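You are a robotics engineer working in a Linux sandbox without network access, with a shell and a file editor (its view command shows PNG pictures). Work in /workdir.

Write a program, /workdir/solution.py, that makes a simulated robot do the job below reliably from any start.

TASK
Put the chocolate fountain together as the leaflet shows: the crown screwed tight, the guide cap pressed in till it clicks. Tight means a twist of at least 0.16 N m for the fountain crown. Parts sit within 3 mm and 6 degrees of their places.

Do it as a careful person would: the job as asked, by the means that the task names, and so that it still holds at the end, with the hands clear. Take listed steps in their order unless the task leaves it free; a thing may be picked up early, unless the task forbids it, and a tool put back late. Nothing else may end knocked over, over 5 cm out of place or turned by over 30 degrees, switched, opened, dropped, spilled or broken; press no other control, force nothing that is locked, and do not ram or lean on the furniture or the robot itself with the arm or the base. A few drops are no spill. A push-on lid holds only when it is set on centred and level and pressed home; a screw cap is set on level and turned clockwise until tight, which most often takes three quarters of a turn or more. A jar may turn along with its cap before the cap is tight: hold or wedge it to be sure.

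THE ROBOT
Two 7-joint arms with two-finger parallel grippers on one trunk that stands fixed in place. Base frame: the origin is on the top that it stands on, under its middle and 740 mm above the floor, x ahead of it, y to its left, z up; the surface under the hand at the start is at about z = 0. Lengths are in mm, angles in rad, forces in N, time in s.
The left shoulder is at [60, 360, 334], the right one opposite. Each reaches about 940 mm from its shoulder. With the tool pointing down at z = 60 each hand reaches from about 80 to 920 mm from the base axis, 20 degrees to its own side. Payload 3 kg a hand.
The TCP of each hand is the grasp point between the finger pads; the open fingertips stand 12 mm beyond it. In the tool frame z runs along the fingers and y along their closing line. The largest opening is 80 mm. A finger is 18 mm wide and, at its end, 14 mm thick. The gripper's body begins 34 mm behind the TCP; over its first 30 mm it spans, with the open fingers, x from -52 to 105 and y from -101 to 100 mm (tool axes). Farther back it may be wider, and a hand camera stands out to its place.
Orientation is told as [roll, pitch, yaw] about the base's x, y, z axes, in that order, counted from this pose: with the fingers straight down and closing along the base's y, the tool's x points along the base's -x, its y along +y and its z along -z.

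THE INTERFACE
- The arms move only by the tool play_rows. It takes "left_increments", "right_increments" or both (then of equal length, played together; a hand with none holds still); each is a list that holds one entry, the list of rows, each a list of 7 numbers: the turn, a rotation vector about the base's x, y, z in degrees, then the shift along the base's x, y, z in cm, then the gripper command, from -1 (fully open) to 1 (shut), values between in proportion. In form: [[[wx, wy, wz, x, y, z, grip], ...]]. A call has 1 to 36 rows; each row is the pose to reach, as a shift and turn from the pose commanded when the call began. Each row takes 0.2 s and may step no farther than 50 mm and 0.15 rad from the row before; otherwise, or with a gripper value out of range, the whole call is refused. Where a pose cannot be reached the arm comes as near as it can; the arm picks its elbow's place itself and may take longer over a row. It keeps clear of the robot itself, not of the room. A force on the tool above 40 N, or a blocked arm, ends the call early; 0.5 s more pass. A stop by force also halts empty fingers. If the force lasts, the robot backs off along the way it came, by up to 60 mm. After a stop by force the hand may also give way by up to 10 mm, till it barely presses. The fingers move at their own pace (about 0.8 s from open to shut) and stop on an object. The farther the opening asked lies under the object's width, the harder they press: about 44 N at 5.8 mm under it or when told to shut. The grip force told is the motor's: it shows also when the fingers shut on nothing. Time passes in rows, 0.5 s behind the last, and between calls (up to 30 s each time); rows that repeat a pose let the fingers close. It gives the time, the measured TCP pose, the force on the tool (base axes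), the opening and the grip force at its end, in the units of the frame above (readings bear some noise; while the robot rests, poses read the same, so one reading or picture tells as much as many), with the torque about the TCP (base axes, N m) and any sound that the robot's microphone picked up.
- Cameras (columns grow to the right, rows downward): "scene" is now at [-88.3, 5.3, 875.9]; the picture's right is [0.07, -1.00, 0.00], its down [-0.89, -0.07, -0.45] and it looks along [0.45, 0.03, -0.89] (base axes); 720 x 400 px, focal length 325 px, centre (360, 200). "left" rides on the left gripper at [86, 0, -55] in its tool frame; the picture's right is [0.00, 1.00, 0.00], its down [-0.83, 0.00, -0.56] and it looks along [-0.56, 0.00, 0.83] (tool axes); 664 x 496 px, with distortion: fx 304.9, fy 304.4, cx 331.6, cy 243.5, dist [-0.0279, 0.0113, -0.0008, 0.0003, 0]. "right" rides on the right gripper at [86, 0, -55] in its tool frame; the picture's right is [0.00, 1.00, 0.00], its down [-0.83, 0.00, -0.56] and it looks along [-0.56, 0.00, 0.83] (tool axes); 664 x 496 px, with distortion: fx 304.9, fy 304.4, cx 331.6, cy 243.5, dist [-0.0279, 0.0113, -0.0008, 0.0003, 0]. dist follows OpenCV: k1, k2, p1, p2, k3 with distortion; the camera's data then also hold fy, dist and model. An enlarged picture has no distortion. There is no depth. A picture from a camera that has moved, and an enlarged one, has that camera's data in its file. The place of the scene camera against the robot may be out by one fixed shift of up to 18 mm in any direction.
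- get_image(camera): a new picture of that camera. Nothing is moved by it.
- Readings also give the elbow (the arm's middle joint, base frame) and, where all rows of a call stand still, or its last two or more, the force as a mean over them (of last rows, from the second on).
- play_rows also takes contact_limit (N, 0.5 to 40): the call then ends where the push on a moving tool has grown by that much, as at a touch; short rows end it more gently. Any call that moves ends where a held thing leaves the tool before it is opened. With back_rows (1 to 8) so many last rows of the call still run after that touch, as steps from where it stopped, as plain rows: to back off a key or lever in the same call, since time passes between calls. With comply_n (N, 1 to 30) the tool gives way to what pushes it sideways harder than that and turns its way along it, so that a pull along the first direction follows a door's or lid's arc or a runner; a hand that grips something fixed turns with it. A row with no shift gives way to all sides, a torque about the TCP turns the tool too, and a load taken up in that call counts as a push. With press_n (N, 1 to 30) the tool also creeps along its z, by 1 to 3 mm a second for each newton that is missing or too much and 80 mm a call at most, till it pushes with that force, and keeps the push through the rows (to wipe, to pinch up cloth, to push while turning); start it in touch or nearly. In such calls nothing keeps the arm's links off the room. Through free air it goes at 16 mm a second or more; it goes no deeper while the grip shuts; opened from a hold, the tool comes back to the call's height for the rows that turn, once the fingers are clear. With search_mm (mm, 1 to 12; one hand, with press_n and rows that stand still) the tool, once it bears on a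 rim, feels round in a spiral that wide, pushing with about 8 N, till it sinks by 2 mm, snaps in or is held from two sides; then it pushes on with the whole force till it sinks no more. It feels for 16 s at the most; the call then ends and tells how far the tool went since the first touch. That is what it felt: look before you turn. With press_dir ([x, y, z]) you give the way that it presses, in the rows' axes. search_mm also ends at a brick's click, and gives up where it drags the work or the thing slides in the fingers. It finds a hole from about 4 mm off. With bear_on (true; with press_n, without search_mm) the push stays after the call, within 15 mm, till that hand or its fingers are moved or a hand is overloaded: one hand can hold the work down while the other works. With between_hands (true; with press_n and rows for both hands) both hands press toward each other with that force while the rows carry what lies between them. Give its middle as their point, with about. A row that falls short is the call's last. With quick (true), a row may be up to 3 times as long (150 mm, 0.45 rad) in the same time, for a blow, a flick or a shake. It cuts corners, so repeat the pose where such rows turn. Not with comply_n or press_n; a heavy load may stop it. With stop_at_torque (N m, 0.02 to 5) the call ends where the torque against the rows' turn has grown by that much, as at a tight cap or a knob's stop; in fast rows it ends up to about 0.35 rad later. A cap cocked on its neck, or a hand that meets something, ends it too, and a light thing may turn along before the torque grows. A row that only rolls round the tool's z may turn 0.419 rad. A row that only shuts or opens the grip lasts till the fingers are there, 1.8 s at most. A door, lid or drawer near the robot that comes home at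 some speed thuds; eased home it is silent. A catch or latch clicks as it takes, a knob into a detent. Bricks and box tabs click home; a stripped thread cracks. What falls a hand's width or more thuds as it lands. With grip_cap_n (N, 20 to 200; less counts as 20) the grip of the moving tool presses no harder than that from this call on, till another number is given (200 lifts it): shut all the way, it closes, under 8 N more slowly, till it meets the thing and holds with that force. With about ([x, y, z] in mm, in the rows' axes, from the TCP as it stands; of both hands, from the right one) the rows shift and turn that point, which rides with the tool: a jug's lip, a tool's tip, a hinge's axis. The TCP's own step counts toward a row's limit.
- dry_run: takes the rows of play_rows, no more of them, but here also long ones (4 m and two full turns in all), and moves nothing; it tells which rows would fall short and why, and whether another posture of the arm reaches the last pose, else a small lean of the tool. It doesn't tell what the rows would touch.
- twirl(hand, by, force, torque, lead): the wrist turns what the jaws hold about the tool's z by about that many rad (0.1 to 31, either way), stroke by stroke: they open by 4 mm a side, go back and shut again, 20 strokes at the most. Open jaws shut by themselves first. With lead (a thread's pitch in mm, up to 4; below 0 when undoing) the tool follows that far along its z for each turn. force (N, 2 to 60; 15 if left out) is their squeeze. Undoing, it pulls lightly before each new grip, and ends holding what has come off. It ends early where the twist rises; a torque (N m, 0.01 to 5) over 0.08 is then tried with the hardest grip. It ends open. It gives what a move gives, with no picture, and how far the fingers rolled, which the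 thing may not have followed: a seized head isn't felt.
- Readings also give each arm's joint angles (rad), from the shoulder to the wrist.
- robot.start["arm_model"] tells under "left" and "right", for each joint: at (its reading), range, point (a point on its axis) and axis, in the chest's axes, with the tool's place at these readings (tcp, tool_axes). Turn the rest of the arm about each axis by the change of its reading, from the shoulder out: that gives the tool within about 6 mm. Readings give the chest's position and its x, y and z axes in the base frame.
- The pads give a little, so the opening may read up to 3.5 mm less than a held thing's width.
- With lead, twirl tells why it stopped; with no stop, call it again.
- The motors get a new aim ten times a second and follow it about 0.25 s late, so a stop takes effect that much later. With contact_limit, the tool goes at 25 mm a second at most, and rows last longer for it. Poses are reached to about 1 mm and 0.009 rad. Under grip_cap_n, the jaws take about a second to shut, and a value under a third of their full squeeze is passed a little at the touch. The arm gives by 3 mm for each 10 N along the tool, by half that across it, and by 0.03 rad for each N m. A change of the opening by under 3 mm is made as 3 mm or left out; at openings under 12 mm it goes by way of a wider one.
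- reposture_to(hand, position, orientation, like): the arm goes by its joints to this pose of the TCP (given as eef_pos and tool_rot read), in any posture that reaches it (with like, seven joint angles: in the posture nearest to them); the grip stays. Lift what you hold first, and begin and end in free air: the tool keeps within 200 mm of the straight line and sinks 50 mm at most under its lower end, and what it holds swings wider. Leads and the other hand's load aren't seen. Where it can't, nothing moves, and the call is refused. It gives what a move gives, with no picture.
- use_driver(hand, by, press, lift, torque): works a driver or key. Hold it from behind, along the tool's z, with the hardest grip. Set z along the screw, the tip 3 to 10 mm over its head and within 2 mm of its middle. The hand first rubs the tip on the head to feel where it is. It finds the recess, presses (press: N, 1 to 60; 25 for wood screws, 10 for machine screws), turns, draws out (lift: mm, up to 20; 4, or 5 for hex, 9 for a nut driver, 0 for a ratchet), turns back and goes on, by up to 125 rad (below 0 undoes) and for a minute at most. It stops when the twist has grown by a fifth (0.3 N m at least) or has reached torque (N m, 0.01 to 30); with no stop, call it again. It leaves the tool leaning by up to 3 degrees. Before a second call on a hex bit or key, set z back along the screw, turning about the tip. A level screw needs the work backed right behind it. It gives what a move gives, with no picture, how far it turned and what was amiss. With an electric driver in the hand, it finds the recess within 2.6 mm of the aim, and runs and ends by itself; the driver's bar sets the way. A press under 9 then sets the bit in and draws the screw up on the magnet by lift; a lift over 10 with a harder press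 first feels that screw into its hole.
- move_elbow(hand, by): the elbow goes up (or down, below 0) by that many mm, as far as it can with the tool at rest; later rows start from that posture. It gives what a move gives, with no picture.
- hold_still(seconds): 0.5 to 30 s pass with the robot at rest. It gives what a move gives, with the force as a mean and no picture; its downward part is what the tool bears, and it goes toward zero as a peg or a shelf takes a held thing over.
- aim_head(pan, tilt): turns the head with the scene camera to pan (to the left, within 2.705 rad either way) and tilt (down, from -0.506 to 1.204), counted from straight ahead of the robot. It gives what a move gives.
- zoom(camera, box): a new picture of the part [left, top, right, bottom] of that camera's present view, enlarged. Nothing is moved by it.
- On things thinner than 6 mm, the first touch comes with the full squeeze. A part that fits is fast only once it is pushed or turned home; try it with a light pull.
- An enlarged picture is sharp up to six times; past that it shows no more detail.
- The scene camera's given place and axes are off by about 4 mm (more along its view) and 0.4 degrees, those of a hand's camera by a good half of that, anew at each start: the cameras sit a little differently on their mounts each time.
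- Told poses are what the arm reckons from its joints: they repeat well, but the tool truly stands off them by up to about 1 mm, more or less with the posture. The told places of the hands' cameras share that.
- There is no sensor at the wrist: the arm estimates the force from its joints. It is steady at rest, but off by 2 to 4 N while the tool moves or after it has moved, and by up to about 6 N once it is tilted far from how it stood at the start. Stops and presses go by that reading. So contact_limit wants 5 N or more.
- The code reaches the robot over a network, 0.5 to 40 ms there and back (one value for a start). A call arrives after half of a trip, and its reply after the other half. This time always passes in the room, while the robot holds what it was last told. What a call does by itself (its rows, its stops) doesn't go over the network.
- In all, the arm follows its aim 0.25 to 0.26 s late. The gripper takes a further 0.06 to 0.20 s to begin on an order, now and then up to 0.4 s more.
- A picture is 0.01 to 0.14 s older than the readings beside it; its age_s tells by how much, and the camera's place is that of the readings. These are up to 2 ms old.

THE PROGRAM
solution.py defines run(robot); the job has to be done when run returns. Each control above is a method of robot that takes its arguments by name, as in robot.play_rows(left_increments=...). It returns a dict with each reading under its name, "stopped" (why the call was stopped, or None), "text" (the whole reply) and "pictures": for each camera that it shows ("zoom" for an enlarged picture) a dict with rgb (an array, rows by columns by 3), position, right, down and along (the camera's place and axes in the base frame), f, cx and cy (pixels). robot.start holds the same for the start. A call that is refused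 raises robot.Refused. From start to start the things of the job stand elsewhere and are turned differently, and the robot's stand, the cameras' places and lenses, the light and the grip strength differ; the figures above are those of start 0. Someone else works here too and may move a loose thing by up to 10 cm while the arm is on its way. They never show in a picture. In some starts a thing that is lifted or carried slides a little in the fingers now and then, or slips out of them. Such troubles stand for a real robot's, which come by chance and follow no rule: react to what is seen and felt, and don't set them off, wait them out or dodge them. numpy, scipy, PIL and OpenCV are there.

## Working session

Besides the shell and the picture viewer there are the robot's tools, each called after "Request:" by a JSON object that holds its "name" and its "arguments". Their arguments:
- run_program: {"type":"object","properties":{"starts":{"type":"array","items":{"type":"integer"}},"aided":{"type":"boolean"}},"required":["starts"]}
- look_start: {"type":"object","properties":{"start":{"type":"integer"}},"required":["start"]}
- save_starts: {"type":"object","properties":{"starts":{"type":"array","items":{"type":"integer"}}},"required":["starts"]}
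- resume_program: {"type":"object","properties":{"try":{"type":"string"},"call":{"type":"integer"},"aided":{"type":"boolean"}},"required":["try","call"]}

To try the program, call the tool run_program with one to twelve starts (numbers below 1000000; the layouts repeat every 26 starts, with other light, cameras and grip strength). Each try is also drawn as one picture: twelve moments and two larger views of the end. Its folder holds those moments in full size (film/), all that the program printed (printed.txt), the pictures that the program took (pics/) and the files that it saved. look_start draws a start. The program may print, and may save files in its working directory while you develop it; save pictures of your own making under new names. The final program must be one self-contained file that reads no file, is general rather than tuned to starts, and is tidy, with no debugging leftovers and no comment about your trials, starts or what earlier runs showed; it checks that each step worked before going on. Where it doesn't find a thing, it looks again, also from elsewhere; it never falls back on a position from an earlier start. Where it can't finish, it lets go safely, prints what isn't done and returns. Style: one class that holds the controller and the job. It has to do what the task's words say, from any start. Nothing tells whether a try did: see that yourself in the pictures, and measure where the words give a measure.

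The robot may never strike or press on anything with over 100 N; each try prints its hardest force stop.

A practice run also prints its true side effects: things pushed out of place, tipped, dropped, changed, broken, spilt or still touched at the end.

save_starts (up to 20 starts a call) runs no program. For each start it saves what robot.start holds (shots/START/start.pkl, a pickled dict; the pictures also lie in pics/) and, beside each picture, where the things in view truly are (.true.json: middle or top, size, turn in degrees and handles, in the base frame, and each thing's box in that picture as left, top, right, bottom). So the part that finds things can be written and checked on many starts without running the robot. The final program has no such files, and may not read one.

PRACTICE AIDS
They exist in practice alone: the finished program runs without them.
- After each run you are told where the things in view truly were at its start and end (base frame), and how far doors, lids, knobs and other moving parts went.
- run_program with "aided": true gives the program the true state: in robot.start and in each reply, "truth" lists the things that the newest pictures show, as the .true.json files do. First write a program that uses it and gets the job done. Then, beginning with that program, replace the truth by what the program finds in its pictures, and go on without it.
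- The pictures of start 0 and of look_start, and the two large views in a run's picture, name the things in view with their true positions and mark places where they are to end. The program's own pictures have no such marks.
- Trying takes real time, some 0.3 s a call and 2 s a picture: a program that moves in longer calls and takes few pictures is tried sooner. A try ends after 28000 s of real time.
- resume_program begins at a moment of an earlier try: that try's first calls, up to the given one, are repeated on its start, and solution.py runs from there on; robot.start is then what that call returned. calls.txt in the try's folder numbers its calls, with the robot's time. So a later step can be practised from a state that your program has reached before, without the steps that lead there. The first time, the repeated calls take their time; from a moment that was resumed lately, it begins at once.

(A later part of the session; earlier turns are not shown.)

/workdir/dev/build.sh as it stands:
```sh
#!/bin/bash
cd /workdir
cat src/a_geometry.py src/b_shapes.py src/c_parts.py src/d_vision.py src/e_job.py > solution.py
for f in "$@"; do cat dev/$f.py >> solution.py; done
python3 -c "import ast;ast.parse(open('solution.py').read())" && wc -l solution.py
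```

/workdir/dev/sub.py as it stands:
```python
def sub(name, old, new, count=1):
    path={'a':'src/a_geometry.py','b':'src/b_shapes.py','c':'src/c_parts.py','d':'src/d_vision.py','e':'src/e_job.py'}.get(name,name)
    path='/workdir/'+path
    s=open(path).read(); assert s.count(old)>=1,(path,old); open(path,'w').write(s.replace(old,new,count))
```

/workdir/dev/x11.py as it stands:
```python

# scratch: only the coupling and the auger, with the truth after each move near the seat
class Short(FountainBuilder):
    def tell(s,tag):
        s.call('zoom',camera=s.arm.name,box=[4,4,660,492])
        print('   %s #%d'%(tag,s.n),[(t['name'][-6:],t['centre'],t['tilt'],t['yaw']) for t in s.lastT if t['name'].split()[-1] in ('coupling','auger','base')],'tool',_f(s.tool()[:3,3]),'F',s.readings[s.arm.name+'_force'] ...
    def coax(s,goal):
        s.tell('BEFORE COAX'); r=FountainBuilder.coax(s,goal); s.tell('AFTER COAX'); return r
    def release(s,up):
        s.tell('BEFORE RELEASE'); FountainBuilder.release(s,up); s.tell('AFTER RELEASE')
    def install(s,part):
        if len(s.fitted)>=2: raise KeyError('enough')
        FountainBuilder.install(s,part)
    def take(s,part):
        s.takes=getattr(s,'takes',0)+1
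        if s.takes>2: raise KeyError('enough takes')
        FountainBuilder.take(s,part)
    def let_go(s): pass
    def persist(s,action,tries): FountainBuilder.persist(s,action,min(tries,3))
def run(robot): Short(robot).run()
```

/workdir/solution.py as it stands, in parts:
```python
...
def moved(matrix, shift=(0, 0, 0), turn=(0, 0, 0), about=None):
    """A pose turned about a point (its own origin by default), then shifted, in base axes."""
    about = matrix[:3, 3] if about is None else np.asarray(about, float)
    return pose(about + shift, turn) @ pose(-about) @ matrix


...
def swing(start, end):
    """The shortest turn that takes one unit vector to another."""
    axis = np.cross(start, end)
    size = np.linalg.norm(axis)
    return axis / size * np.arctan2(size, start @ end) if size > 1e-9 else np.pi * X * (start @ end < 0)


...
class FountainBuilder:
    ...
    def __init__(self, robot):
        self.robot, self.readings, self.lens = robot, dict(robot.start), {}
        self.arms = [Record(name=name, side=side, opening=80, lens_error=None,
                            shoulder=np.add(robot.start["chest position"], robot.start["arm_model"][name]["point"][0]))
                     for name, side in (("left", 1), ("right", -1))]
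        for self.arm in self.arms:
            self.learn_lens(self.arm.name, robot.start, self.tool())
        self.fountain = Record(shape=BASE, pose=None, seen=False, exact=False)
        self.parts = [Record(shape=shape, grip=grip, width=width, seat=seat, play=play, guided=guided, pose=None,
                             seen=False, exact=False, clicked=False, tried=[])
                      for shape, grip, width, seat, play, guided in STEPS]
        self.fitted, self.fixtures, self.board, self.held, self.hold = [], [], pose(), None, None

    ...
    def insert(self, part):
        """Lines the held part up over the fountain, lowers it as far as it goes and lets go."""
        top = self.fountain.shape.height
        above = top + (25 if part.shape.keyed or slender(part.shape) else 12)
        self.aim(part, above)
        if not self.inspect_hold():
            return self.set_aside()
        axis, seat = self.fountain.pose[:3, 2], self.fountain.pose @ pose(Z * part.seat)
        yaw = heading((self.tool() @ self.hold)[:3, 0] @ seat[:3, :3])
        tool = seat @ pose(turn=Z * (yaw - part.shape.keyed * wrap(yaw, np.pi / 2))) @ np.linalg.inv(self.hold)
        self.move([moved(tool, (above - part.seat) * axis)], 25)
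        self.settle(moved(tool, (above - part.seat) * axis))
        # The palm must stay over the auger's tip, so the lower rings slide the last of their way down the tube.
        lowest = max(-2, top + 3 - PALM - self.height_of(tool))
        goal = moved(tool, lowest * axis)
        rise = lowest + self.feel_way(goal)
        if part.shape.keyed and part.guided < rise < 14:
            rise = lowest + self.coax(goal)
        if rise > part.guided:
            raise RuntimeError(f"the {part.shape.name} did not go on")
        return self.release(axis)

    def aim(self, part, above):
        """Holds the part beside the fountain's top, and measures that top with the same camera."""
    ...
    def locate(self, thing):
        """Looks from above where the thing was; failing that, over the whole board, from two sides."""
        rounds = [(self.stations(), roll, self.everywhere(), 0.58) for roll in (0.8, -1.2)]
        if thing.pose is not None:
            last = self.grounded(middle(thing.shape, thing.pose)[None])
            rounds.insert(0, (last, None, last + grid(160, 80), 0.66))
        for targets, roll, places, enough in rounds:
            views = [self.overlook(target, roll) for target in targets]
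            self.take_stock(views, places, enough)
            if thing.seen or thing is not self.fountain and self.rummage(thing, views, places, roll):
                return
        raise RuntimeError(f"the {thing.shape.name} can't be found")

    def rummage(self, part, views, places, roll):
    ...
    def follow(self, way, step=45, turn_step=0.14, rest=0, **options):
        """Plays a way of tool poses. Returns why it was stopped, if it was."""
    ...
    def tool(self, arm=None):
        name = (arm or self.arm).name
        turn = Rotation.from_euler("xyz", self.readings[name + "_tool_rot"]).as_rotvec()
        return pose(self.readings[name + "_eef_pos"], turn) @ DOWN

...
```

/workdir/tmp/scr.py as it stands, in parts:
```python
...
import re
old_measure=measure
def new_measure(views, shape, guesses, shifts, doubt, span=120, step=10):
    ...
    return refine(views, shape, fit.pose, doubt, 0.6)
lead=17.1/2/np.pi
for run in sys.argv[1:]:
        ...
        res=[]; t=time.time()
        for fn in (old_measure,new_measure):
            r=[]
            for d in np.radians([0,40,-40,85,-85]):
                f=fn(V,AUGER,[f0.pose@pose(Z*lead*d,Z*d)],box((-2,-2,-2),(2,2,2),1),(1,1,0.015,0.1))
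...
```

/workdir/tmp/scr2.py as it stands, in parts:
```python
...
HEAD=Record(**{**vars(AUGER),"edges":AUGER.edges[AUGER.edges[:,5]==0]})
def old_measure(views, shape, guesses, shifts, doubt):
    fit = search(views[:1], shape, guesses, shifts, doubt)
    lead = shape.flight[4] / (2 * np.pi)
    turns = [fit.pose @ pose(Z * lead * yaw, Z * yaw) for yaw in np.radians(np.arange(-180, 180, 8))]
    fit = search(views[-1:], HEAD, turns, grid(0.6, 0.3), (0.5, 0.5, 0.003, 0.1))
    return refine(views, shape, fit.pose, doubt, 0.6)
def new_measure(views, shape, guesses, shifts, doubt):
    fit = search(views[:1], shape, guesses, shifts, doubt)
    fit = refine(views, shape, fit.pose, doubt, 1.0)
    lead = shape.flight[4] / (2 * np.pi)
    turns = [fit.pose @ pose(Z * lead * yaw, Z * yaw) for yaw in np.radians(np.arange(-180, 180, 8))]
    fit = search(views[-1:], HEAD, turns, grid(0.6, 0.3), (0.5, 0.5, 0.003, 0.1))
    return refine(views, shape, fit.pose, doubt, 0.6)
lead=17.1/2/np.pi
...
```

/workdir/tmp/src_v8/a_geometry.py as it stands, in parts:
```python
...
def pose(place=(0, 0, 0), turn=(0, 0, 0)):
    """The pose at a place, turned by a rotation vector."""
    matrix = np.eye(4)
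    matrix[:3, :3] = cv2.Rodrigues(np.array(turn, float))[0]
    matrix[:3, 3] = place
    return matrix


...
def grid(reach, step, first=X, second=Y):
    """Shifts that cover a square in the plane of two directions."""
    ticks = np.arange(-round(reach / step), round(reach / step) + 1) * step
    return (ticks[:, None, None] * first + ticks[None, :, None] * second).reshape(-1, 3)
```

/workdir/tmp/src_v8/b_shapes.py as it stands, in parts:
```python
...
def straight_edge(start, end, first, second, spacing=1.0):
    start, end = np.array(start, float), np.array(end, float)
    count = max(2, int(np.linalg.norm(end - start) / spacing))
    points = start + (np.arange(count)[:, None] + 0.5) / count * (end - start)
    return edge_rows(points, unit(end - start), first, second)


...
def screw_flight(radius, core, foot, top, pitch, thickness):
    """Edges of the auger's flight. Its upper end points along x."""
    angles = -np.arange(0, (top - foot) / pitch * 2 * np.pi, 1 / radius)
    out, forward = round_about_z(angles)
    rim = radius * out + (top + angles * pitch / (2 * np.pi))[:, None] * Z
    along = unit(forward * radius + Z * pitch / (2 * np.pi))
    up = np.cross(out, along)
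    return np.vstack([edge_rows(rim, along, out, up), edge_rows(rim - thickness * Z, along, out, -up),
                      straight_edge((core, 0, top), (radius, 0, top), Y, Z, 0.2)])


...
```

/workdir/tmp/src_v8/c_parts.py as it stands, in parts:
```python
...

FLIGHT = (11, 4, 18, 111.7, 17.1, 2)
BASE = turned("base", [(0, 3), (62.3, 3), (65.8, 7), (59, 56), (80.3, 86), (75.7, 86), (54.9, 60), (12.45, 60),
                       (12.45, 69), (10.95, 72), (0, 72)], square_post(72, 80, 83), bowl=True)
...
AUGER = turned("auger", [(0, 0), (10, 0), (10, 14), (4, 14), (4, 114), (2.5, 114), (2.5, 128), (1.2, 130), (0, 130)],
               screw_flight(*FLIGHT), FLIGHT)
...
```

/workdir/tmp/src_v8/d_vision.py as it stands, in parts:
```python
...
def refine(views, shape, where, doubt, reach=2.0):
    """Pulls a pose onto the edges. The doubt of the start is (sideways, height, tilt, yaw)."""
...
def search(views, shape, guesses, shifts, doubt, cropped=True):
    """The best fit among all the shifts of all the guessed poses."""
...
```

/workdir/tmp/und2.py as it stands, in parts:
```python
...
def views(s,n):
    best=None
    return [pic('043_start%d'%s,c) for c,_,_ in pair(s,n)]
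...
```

```bash
cd /workdir; export OMP_NUM_THREADS=1; cat > tmp/ed.py <<'EOF'
exec(open('/workdir/dev/sub.py').read())
sub('b','''                      straight_edge((core, 0, top), (radius, 0, top), Y, Z, 0.2)])
''','''                      straight_edge((core, 0, top), (radius, 0, top), Y, Z, 0.2),
                      straight_edge((core, 0, top - thickness), (radius, 0, top - thickness), Y, -Z, 0.3)])
''')
EOF
python3 tmp/ed.py; python3 - <<'EOF'
s=open('tmp/scr.py').read()
a=s.index('old_measure=measure'); b=s.index('lead=17.1')
s=s[:a]+'''C={}
def old_measure(views, shape, guesses, shifts, doubt):
    fit = search(views[:1], shape, guesses, shifts, doubt)
    lead = shape.flight[4] / (2 * np.pi)
    turns = [fit.pose @ pose(Z * lead * yaw, Z * yaw) for yaw in np.radians(np.arange(-150, 151, 10))]
    C[guesses[0].tobytes()]=r=max((refine(views, shape, turn, doubt, 0.6) for turn in turns), key=lambda fit: fit.match)
    return r
def new_measure(views, shape, guesses, shifts, doubt):
    fit=C[guesses[0].tobytes()]
    turns = [fit.pose @ pose(turn=Z * yaw) for yaw in np.radians(np.arange(-45, 45, 5))]
    fit = search(views[-1:], shape, turns, grid(0.6, 0.3), (0.5, 0.5, 0.003, 0.1))
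    return refine(views, shape, fit.pose, doubt, 0.6)
'''+s[b:].replace('[0,40,-40,85,-85]','[3,45,-87]')
open('tmp/scr3.py','w').write(s)
EOF
(timeout 400 python3 tmp/scr3.py 046_start305 046_start301 044_start271 044_start264 > tmp/o1.txt 2>&1 &); timeout 400 python3 tmp/scr3.py 041_start216 041_start219 041_start211 > tmp/o2.txt 2>&1; sleep 3; cat tmp/o1.txt tmp/o2.txt
```

```text
305 insp   0.4 |    0/0.92   -0/0.92    0/0.92 |    0/0.92    0/0.92    0/0.92 14s
305 hold   1.4 |    2/0.93    2/0.93    1/0.93 |    1/0.93    1/0.93    1/0.93 14s
305 seat   2.7 |    3/0.91    3/0.92    3/0.92 |    3/0.92    3/0.92    3/0.92 14s
301 insp  -0.5 |   -1/0.91   -1/0.92   -1/0.92 |   -1/0.91   -1/0.91   -1/0.91 13s
301 hold  -0.0 |   -0/0.91   -1/0.92   -0/0.92 |   -1/0.91   -1/0.91   -1/0.91 15s
271 insp  -0.7 |   -0/0.93    0/0.93    0/0.93 |   -0/0.93   -0/0.93   -0/0.93 12s
271 hold  -0.1 |   -0/0.92   -0/0.92   -0/0.92 |   -0/0.91   -0/0.91   -0/0.91 13s
271 seat  -0.1 |    0/0.87    0/0.87    0/0.88 |    0/0.87    0/0.87    0/0.87 11s
264 insp  -0.1 |   -0/0.89   -1/0.90    0/0.91 |   -0/0.89   -0/0.88   -0/0.89 13s
264 hold  -0.3 |   -0/0.91    0/0.90    0/0.91 |   -0/0.91   -0/0.91   -0/0.91 15s
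264 seat  -0.4 |   -1/0.89   -0/0.88   -0/0.89 |   -0/0.89   -0/0.89   -0/0.89 14s
216 insp -47.9 |   -1/0.92   -0/0.92   -1/0.92 |   -0/0.93   -0/0.92   -0/0.92 12s
216 hold -50.7 |   -0/0.86   -0/0.87   -0/0.86 |   -0/0.87   -0/0.87   -0/0.87 14s
216 seat -38.3 |   -1/0.85   -1/0.85   -1/0.84 |   -1/0.85   -1/0.85   -1/0.84 15s
216 insp   1.0 |   -0/0.88   -0/0.88   -0/0.88 |   -0/0.88   -0/0.88   -0/0.88 14s
216 hold   0.1 |    0/0.87  -27/0.83    0/0.87 |    0/0.87  -35/0.82    0/0.87 13s
216 seat  -0.7 |   -1/0.88   -1/0.88   -1/0.88 |   -1/0.88   -1/0.88   -1/0.88 14s
219 insp  -0.2 |   -0/0.90   -0/0.91   -0/0.90 |   -2/0.92   -2/0.92   -2/0.92 14s
219 hold   0.0 |   -0/0.91   -0/0.91    4/0.72 |   -0/0.90   -0/0.91   39/0.83 13s
219 seat  -0.8 |   -0/0.85   -1/0.84   -0/0.85 |   -0/0.85   -0/0.85   -0/0.85 13s
211 insp   2.7 |    1/0.91    1/0.91    3/0.67 |    0/0.91    0/0.91    1/0.91 13s
211 hold   6.9 |   -0/0.89   -1/0.87  -56/0.69 |   -0/0.89   -0/0.89  -21/0.83 13s
211 seat  -0.7 |   -1/0.89   -0/0.91    0/0.90 |   -1/0.90   -1/0.90   -1/0.90 12s
```

```bash
cd /workdir; export OMP_NUM_THREADS=1; cat > tmp/ed.py <<'EOF'
exec(open('/workdir/dev/sub.py').read())
sub('d','''    return refine(views, shape, fit.pose, doubt, 0.6)


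def levelled''','''    yaws = np.radians(np.arange(-120, 121, 8) if shape is AUGER else [0])  # it looks much alike as it is screwed along
    screwed = [fit.pose @ pose(Z * yaw * PITCH / (2 * np.pi), Z * yaw) for yaw in yaws]
    return max((refine(views, shape, where, doubt, 0.6) for where in screwed), key=lambda fit: fit.match)


def levelled''')
sub('c','''FLIGHT = (11, 4, 18, 111.7, 17.1, 2)
''','''PITCH = 17.1
FLIGHT = (11, 4, 18, 111.7, PITCH, 2)
''')
EOF
python3 tmp/ed.py; python3 - <<'EOF'
s=open('tmp/scr.py').read()
a=s.index('old_measure=measure'); b=s.index('lead=17.1')
s=s[:a]+s[b:].replace('[0,40,-40,85,-85]','[0,45,-43,88,-87]').replace('(old_measure,new_measure)','(measure,)')
open('tmp/scr4.py','w').write(s)
EOF
(timeout 400 python3 tmp/scr4.py 046_start305 044_start271 041_start249 > tmp/o1.txt 2>&1 &); timeout 400 python3 tmp/scr4.py 041_start216 041_start219 041_start211 > tmp/o2.txt 2>&1; sleep 3; cat tmp/o1.txt tmp/o2.txt
```

```text
305 insp   0.4 |    0/0.92    0/0.92    0/0.92   -0/0.92    0/0.92 20s
305 hold   1.4 |    1/0.93    2/0.93    2/0.93    2/0.93    1/0.93 20s
305 seat   2.7 |    3/0.92    3/0.92    3/0.92    2/0.92    3/0.92 23s
271 insp  -0.7 |   -0/0.93    0/0.93    0/0.93   -0/0.93   -0/0.93 21s
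271 hold  -0.1 |   -0/0.92   -0/0.91   -0/0.91   -0/0.92   -0/0.91 22s
271 seat  -0.1 |    0/0.88    0/0.87    0/0.88    0/0.88    0/0.87 19s
249 insp  -0.3 |   -1/0.93   -1/0.93   -0/0.93   -1/0.94   -1/0.94 21s
249 hold  -0.0 |   -0/0.91    0/0.92   -0/0.91    0/0.91    0/0.91 24s
249 seat  -0.7 |    0/0.92    0/0.91    0/0.91   -0/0.91   -0/0.91 22s
216 insp -47.9 |   -0/0.93   -1/0.91   -0/0.92   -1/0.92  -47/0.84 21s
216 hold -50.7 |   -1/0.87   -0/0.87   -1/0.87   -0/0.87  -47/0.76 24s
216 seat -38.3 |   -1/0.85   -1/0.85   -1/0.85   -1/0.85  -32/0.78 22s
216 insp   1.0 |   -0/0.88   -0/0.88   -0/0.88   -0/0.88   -0/0.88 21s
216 hold   0.1 |    0/0.87    0/0.87    0/0.87    0/0.87    0/0.87 22s
216 seat  -0.7 |   -1/0.88   -1/0.88   -1/0.88   -1/0.88   -1/0.88 22s
219 insp  -0.2 |   -2/0.92   -2/0.91    1/0.91   -2/0.91   -2/0.91 22s
219 hold   0.0 |   -0/0.90   -0/0.91   -0/0.91   -0/0.91   -0/0.91 23s
219 seat  -0.8 |   -1/0.84   -0/0.85   -0/0.86   -0/0.86   -0/0.86 23s
211 insp   2.7 |    0/0.91    0/0.91    0/0.91    1/0.91    1/0.91 20s
211 hold   6.9 |   -0/0.89    0/0.89   -0/0.88   -0/0.87   -0/0.88 23s
211 seat  -0.7 |   -1/0.90   -1/0.90   -1/0.90   -0/0.91   -1/0.90 20s
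```

```bash
cd /workdir; export OMP_NUM_THREADS=1; cat > tmp/ed.py <<'EOF'
exec(open('/workdir/dev/sub.py').read())
sub('e','''            raise RuntimeError(f"the {part.shape.name} did not go on")
''','''            raise RuntimeError(f"the {part.shape.name} did not go on")
        if part.shape is AUGER:  # on a leaning base it could rock over if it were let go on the uphill side
            self.follow([moved(self.tool(), turn=0.3 * swing(Z, axis), about=seat[:3, 3])])
''')
sub('e','''        raise RuntimeError(f"the {thing.shape.name} can't be found")
''','''        thing.misses += 1
        if thing.misses > 6:
            raise LookupError(f"the {thing.shape.name} is nowhere to be seen")
        raise RuntimeError(f"the {thing.shape.name} can't be found")
''')
sub('e','''pose=None, seen=False, exact=False)
''','''pose=None, seen=False, exact=False, misses=0)
''')
sub('e','''seen=False, exact=False, clicked=False, tried=[])''','''seen=False, exact=False, misses=0, clicked=False, tried=[])''')
sub('d','''    yaws = np.radians(np.arange(-120, 121, 8) if shape is AUGER else [0])  # it looks much alike as it is screwed along
''','''    # The auger looks much the same when it is screwed along its axis, so every such turn is tried.
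    yaws = np.radians(np.arange(-120, 121, 8) if shape is AUGER else [0])
''')
EOF
python3 tmp/ed.py; dev/build.sh; diff tmp/solution_v8.py solution.py; awk 'length>120' solution.py; sed -i 's/len(s.fitted)>=2/len(s.fitted)>=3/; s/s.takes>2/s.takes>3/' dev/x11.py; dev/build.sh debug x11
```

```text
1454 solution.py
122c122,123
<                       straight_edge((core, 0, top), (radius, 0, top), Y, Z, 0.2)])
---
>                       straight_edge((core, 0, top), (radius, 0, top), Y, Z, 0.2),
>                       straight_edge((core, 0, top - thickness), (radius, 0, top - thickness), Y, -Z, 0.3)])
220c221,222
< FLIGHT = (11, 4, 18, 111.7, 17.1, 2)
---
> PITCH = 17.1
> FLIGHT = (11, 4, 18, 111.7, PITCH, 2)
569c571,574
<     return refine(views, shape, fit.pose, doubt, 0.6)
---
>     # The auger looks much the same when it is screwed along its axis, so every such turn is tried.
>     yaws = np.radians(np.arange(-120, 121, 8) if shape is AUGER else [0])
>     screwed = [fit.pose @ pose(Z * yaw * PITCH / (2 * np.pi), Z * yaw) for yaw in yaws]
>     return max((refine(views, shape, where, doubt, 0.6) for where in screwed), key=lambda fit: fit.match)
651c656
<         self.fountain = Record(shape=BASE, pose=None, seen=False, exact=False)
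---
>         self.fountain = Record(shape=BASE, pose=None, seen=False, exact=False, misses=0)
653c658
<                              seen=False, exact=False, clicked=False, tried=[])
---
>                              seen=False, exact=False, misses=0, clicked=False, tried=[])
871a877,878
>         if part.shape is AUGER:  # on a leaning base it could rock over if it were let go on the uphill side
>             self.follow([moved(self.tool(), turn=0.3 * swing(Z, axis), about=seat[:3, 3])])
1044a1052,1054
>         thing.misses += 1
>         if thing.misses > 6:
>             raise LookupError(f"the {thing.shape.name} is nowhere to be seen")
1566 solution.py
```

Request:
{"name": "run_program", "arguments": {"starts": [301,327,379,216], "aided": true}}

```text
start 301: the program ran to its end; ended at 209 s after 90 calls; force stops 0; side effects: none; picture: runs/047_start301/film.png
truly, at the start (base frame, mm): fountain base middle [640.0, -268.0, 52.0], turned -177.0 degrees; drive coupling middle [619.0, -113.0, 25.0], turned 99.0 degrees; white auger middle [430.0, -226.0, 77.0], turned 91.0 degrees; riser tube middle [389.0, -368.0, 86.0], turned -33.0 degrees; large tier middle [466.0, 342.0, 30.0], turned 93.0 degrees; black spacer middle [558.0, -424.0, 18.0], turned -76.0 degrees; middle tier middle [393.0, 132.0, 30.0], turned -85.0 degrees; black spacer middle [473.0, -153.0, 22.0], turned -3.0 degrees; small tier middle [624.0, 69.0, 30.0], turned 163.0 degrees; fountain crown middle [522.0, 161.0, 25.0], turned 81.0 degrees; guide cap middle [562.0, 296.0, 27.0], turned -161.0 degrees; fountain board middle [497.0, -25.0, 12.0], turned 91.0 degrees
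truly, at the end (base frame, mm): fountain base middle [640.0, -268.0, 52.0], turned -177.0 degrees; drive coupling middle [644.0, -268.0, 94.0], turned -175.0 degrees; white auger middle [651.0, -268.0, 160.0], turned 95.0 degrees; riser tube middle [649.0, -268.0, 143.0], turned -28.0 degrees; large tier middle [466.0, 342.0, 30.0], turned 93.0 degrees; black spacer middle [558.0, -424.0, 18.0], turned -76.0 degrees; middle tier middle [393.0, 132.0, 30.0], turned -85.0 degrees; black spacer middle [473.0, -153.0, 22.0], turned -3.0 degrees; small tier middle [624.0, 69.0, 30.0], turned 163.0 degrees; fountain crown middle [522.0, 161.0, 25.0], turned 81.0 degrees; guide cap middle [562.0, 296.0, 27.0], turned -161.0 degrees; fountain board middle [497.0, -25.0, 12.0], turned 91.0 degrees
Stopped: 'enough'. Not done: large tier, spacer, middle tier, spacer, small tier, crown, guide cap
END #90 t209 real 803

start 327: the program ran to its end; ended at 205 s after 88 calls; force stops 0; side effects: none; picture: runs/047_start327/film.png
truly, at the start (base frame, mm): fountain base middle [640.0, -268.0, 52.0], turned -177.0 degrees; drive coupling middle [619.0, -113.0, 25.0], turned 99.0 degrees; white auger middle [430.0, -226.0, 77.0], turned 91.0 degrees; riser tube middle [389.0, -368.0, 86.0], turned -33.0 degrees; large tier middle [466.0, 342.0, 30.0], turned 93.0 degrees; black spacer middle [558.0, -424.0, 18.0], turned -76.0 degrees; middle tier middle [393.0, 132.0, 30.0], turned -85.0 degrees; black spacer middle [473.0, -153.0, 22.0], turned -3.0 degrees; small tier middle [624.0, 69.0, 30.0], turned 163.0 degrees; fountain crown middle [522.0, 161.0, 25.0], turned 81.0 degrees; guide cap middle [562.0, 296.0, 27.0], turned -161.0 degrees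; fountain board middle [497.0, -25.0, 12.0], turned 91.0 degrees; fountain leaflet middle [213.0, -80.0, 133.0], turned 88.0 degrees
truly, at the end (base frame, mm): fountain base middle [640.0, -268.0, 52.0], turned -177.0 degrees; white auger middle [651.0, -267.0, 160.0], turned 96.0 degrees; riser tube middle [649.0, -267.0, 143.0], turned -27.0 degrees; large tier middle [466.0, 342.0, 30.0], turned 93.0 degrees; black spacer middle [558.0, -424.0, 18.0], turned -76.0 degrees; middle tier middle [393.0, 132.0, 30.0], turned -85.0 degrees; black spacer middle [473.0, -153.0, 22.0], turned -3.0 degrees; small tier middle [624.0, 69.0, 30.0], turned 163.0 degrees; fountain crown middle [522.0, 161.0, 25.0], turned 81.0 degrees; guide cap middle [562.0, 296.0, 27.0], turned -161.0 degrees; fountain board middle [497.0, -25.0, 12.0], turned 91.0 degrees
Stopped: 'enough'. Not done: large tier, spacer, middle tier, spacer, small tier, crown, guide cap
END #88 t205 real 778

start 379: the program ran to its end; ended at 196 s after 88 calls; force stops 0; side effects: none; picture: runs/047_start379/film.png
truly, at the start (base frame, mm): fountain base middle [640.0, -268.0, 52.0], turned -177.0 degrees; drive coupling middle [619.0, -113.0, 25.0], turned 99.0 degrees; white auger middle [430.0, -226.0, 77.0], turned 91.0 degrees; riser tube middle [389.0, -368.0, 86.0], turned -33.0 degrees; large tier middle [466.0, 342.0, 30.0], turned 93.0 degrees; black spacer middle [558.0, -424.0, 18.0], turned -76.0 degrees; middle tier middle [393.0, 132.0, 30.0], turned -85.0 degrees; black spacer middle [473.0, -153.0, 22.0], turned -3.0 degrees; small tier middle [624.0, 69.0, 30.0], turned 163.0 degrees; fountain crown middle [522.0, 161.0, 25.0], turned 81.0 degrees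; guide cap middle [562.0, 296.0, 27.0], turned -161.0 degrees; fountain board middle [497.0, -25.0, 12.0], turned 91.0 degrees; fountain leaflet middle [213.0, -80.0, 133.0], turned 88.0 degrees
truly, at the end (base frame, mm): fountain base middle [640.0, -268.0, 52.0], turned -177.0 degrees; drive coupling middle [644.0, -268.0, 94.0], turned -176.0 degrees; white auger middle [651.0, -268.0, 160.0], turned 94.0 degrees; riser tube middle [649.0, -267.0, 143.0], turned -30.0 degrees; large tier middle [466.0, 342.0, 30.0], turned 93.0 degrees; black spacer middle [558.0, -424.0, 18.0], turned -76.0 degrees; middle tier middle [393.0, 132.0, 30.0], turned -85.0 degrees; black spacer middle [473.0, -153.0, 22.0], turned -3.0 degrees; small tier middle [624.0, 69.0, 30.0], turned 163.0 degrees; fountain crown middle [522.0, 161.0, 25.0], turned 81.0 degrees; guide cap middle [562.0, 296.0, 27.0], turned -161.0 degrees; fountain board middle [497.0, -25.0, 12.0], turned 91.0 degrees
Stopped: 'enough'. Not done: large tier, spacer, middle tier, spacer, small tier, crown, guide cap
END #88 t196 real 743

start 216: the program ran to its end; ended at 165 s after 77 calls; force stops 0; side effects: none; picture: runs/047_start216/film.png
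truly, at the start (base frame, mm): fountain base middle [474.0, -49.0, 55.0], turned 84.0 degrees; drive coupling middle [641.0, -63.0, 25.0], turned -41.0 degrees; white auger middle [434.0, -228.0, 77.0], turned 90.0 degrees; riser tube middle [612.0, -232.0, 86.0], turned 161.0 degrees; large tier middle [434.0, 307.0, 30.0], turned -56.0 degrees; black spacer middle [475.0, -297.0, 22.0], turned -175.0 degrees; middle tier middle [431.0, 137.0, 30.0], turned 90.0 degrees; black spacer middle [589.0, -368.0, 22.0], turned -50.0 degrees; small tier middle [644.0, 79.0, 30.0], turned -103.0 degrees; fountain crown middle [562.0, 237.0, 25.0], turned 90.0 degrees; guide cap middle [558.0, 302.0, 27.0], turned 58.0 degrees; fountain board middle [505.0, -28.0, 12.0], turned 90.0 degrees; fountain leaflet middle [203.0, -46.0, 133.0], turned 86.0 degrees
truly, at the end (base frame, mm): fountain base middle [474.0, -49.0, 55.0], turned 84.0 degrees; drive coupling middle [474.0, -49.0, 97.0], turned -95.0 degrees; white auger middle [474.0, -49.0, 163.0], turned 84.0 degrees; riser tube middle [612.0, -232.0, 86.0], turned 161.0 degrees; large tier middle [434.0, 307.0, 30.0], turned -56.0 degrees; black spacer middle [475.0, -297.0, 22.0], turned -175.0 degrees; middle tier middle [431.0, 137.0, 30.0], turned 90.0 degrees; black spacer middle [589.0, -368.0, 22.0], turned -50.0 degrees; small tier middle [644.0, 79.0, 30.0], turned -103.0 degrees; fountain crown middle [562.0, 237.0, 25.0], turned 90.0 degrees; guide cap middle [558.0, 302.0, 27.0], turned 58.0 degrees; fountain board middle [505.0, -28.0, 12.0], turned 90.0 degrees; fountain leaflet middle [203.0, -46.0, 133.0], turned 86.0 degrees
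!! #49 stopped in row 5 (right hand): the held thing left the tool; the commanded pose is now the measured one
Trying again: the auger slipped out.
Stopped: 'enough takes'. Not done: riser tube, large tier, spacer, middle tier, spacer, small tier, crown, guide cap
END #77 t165 real 605
```

```bash
cd /workdir && dev/build.sh && wc -l solution.py && grep -n "debug\|open(\|truth\|x11" solution.py | head; python -c "import ast;ast.parse(open('solution.py').read())"; tail -5 runs/047_start*/log.txt | cut -c1-200
```

```text
1454 solution.py
1454 solution.pytail: option used in invalid context -- 5
```

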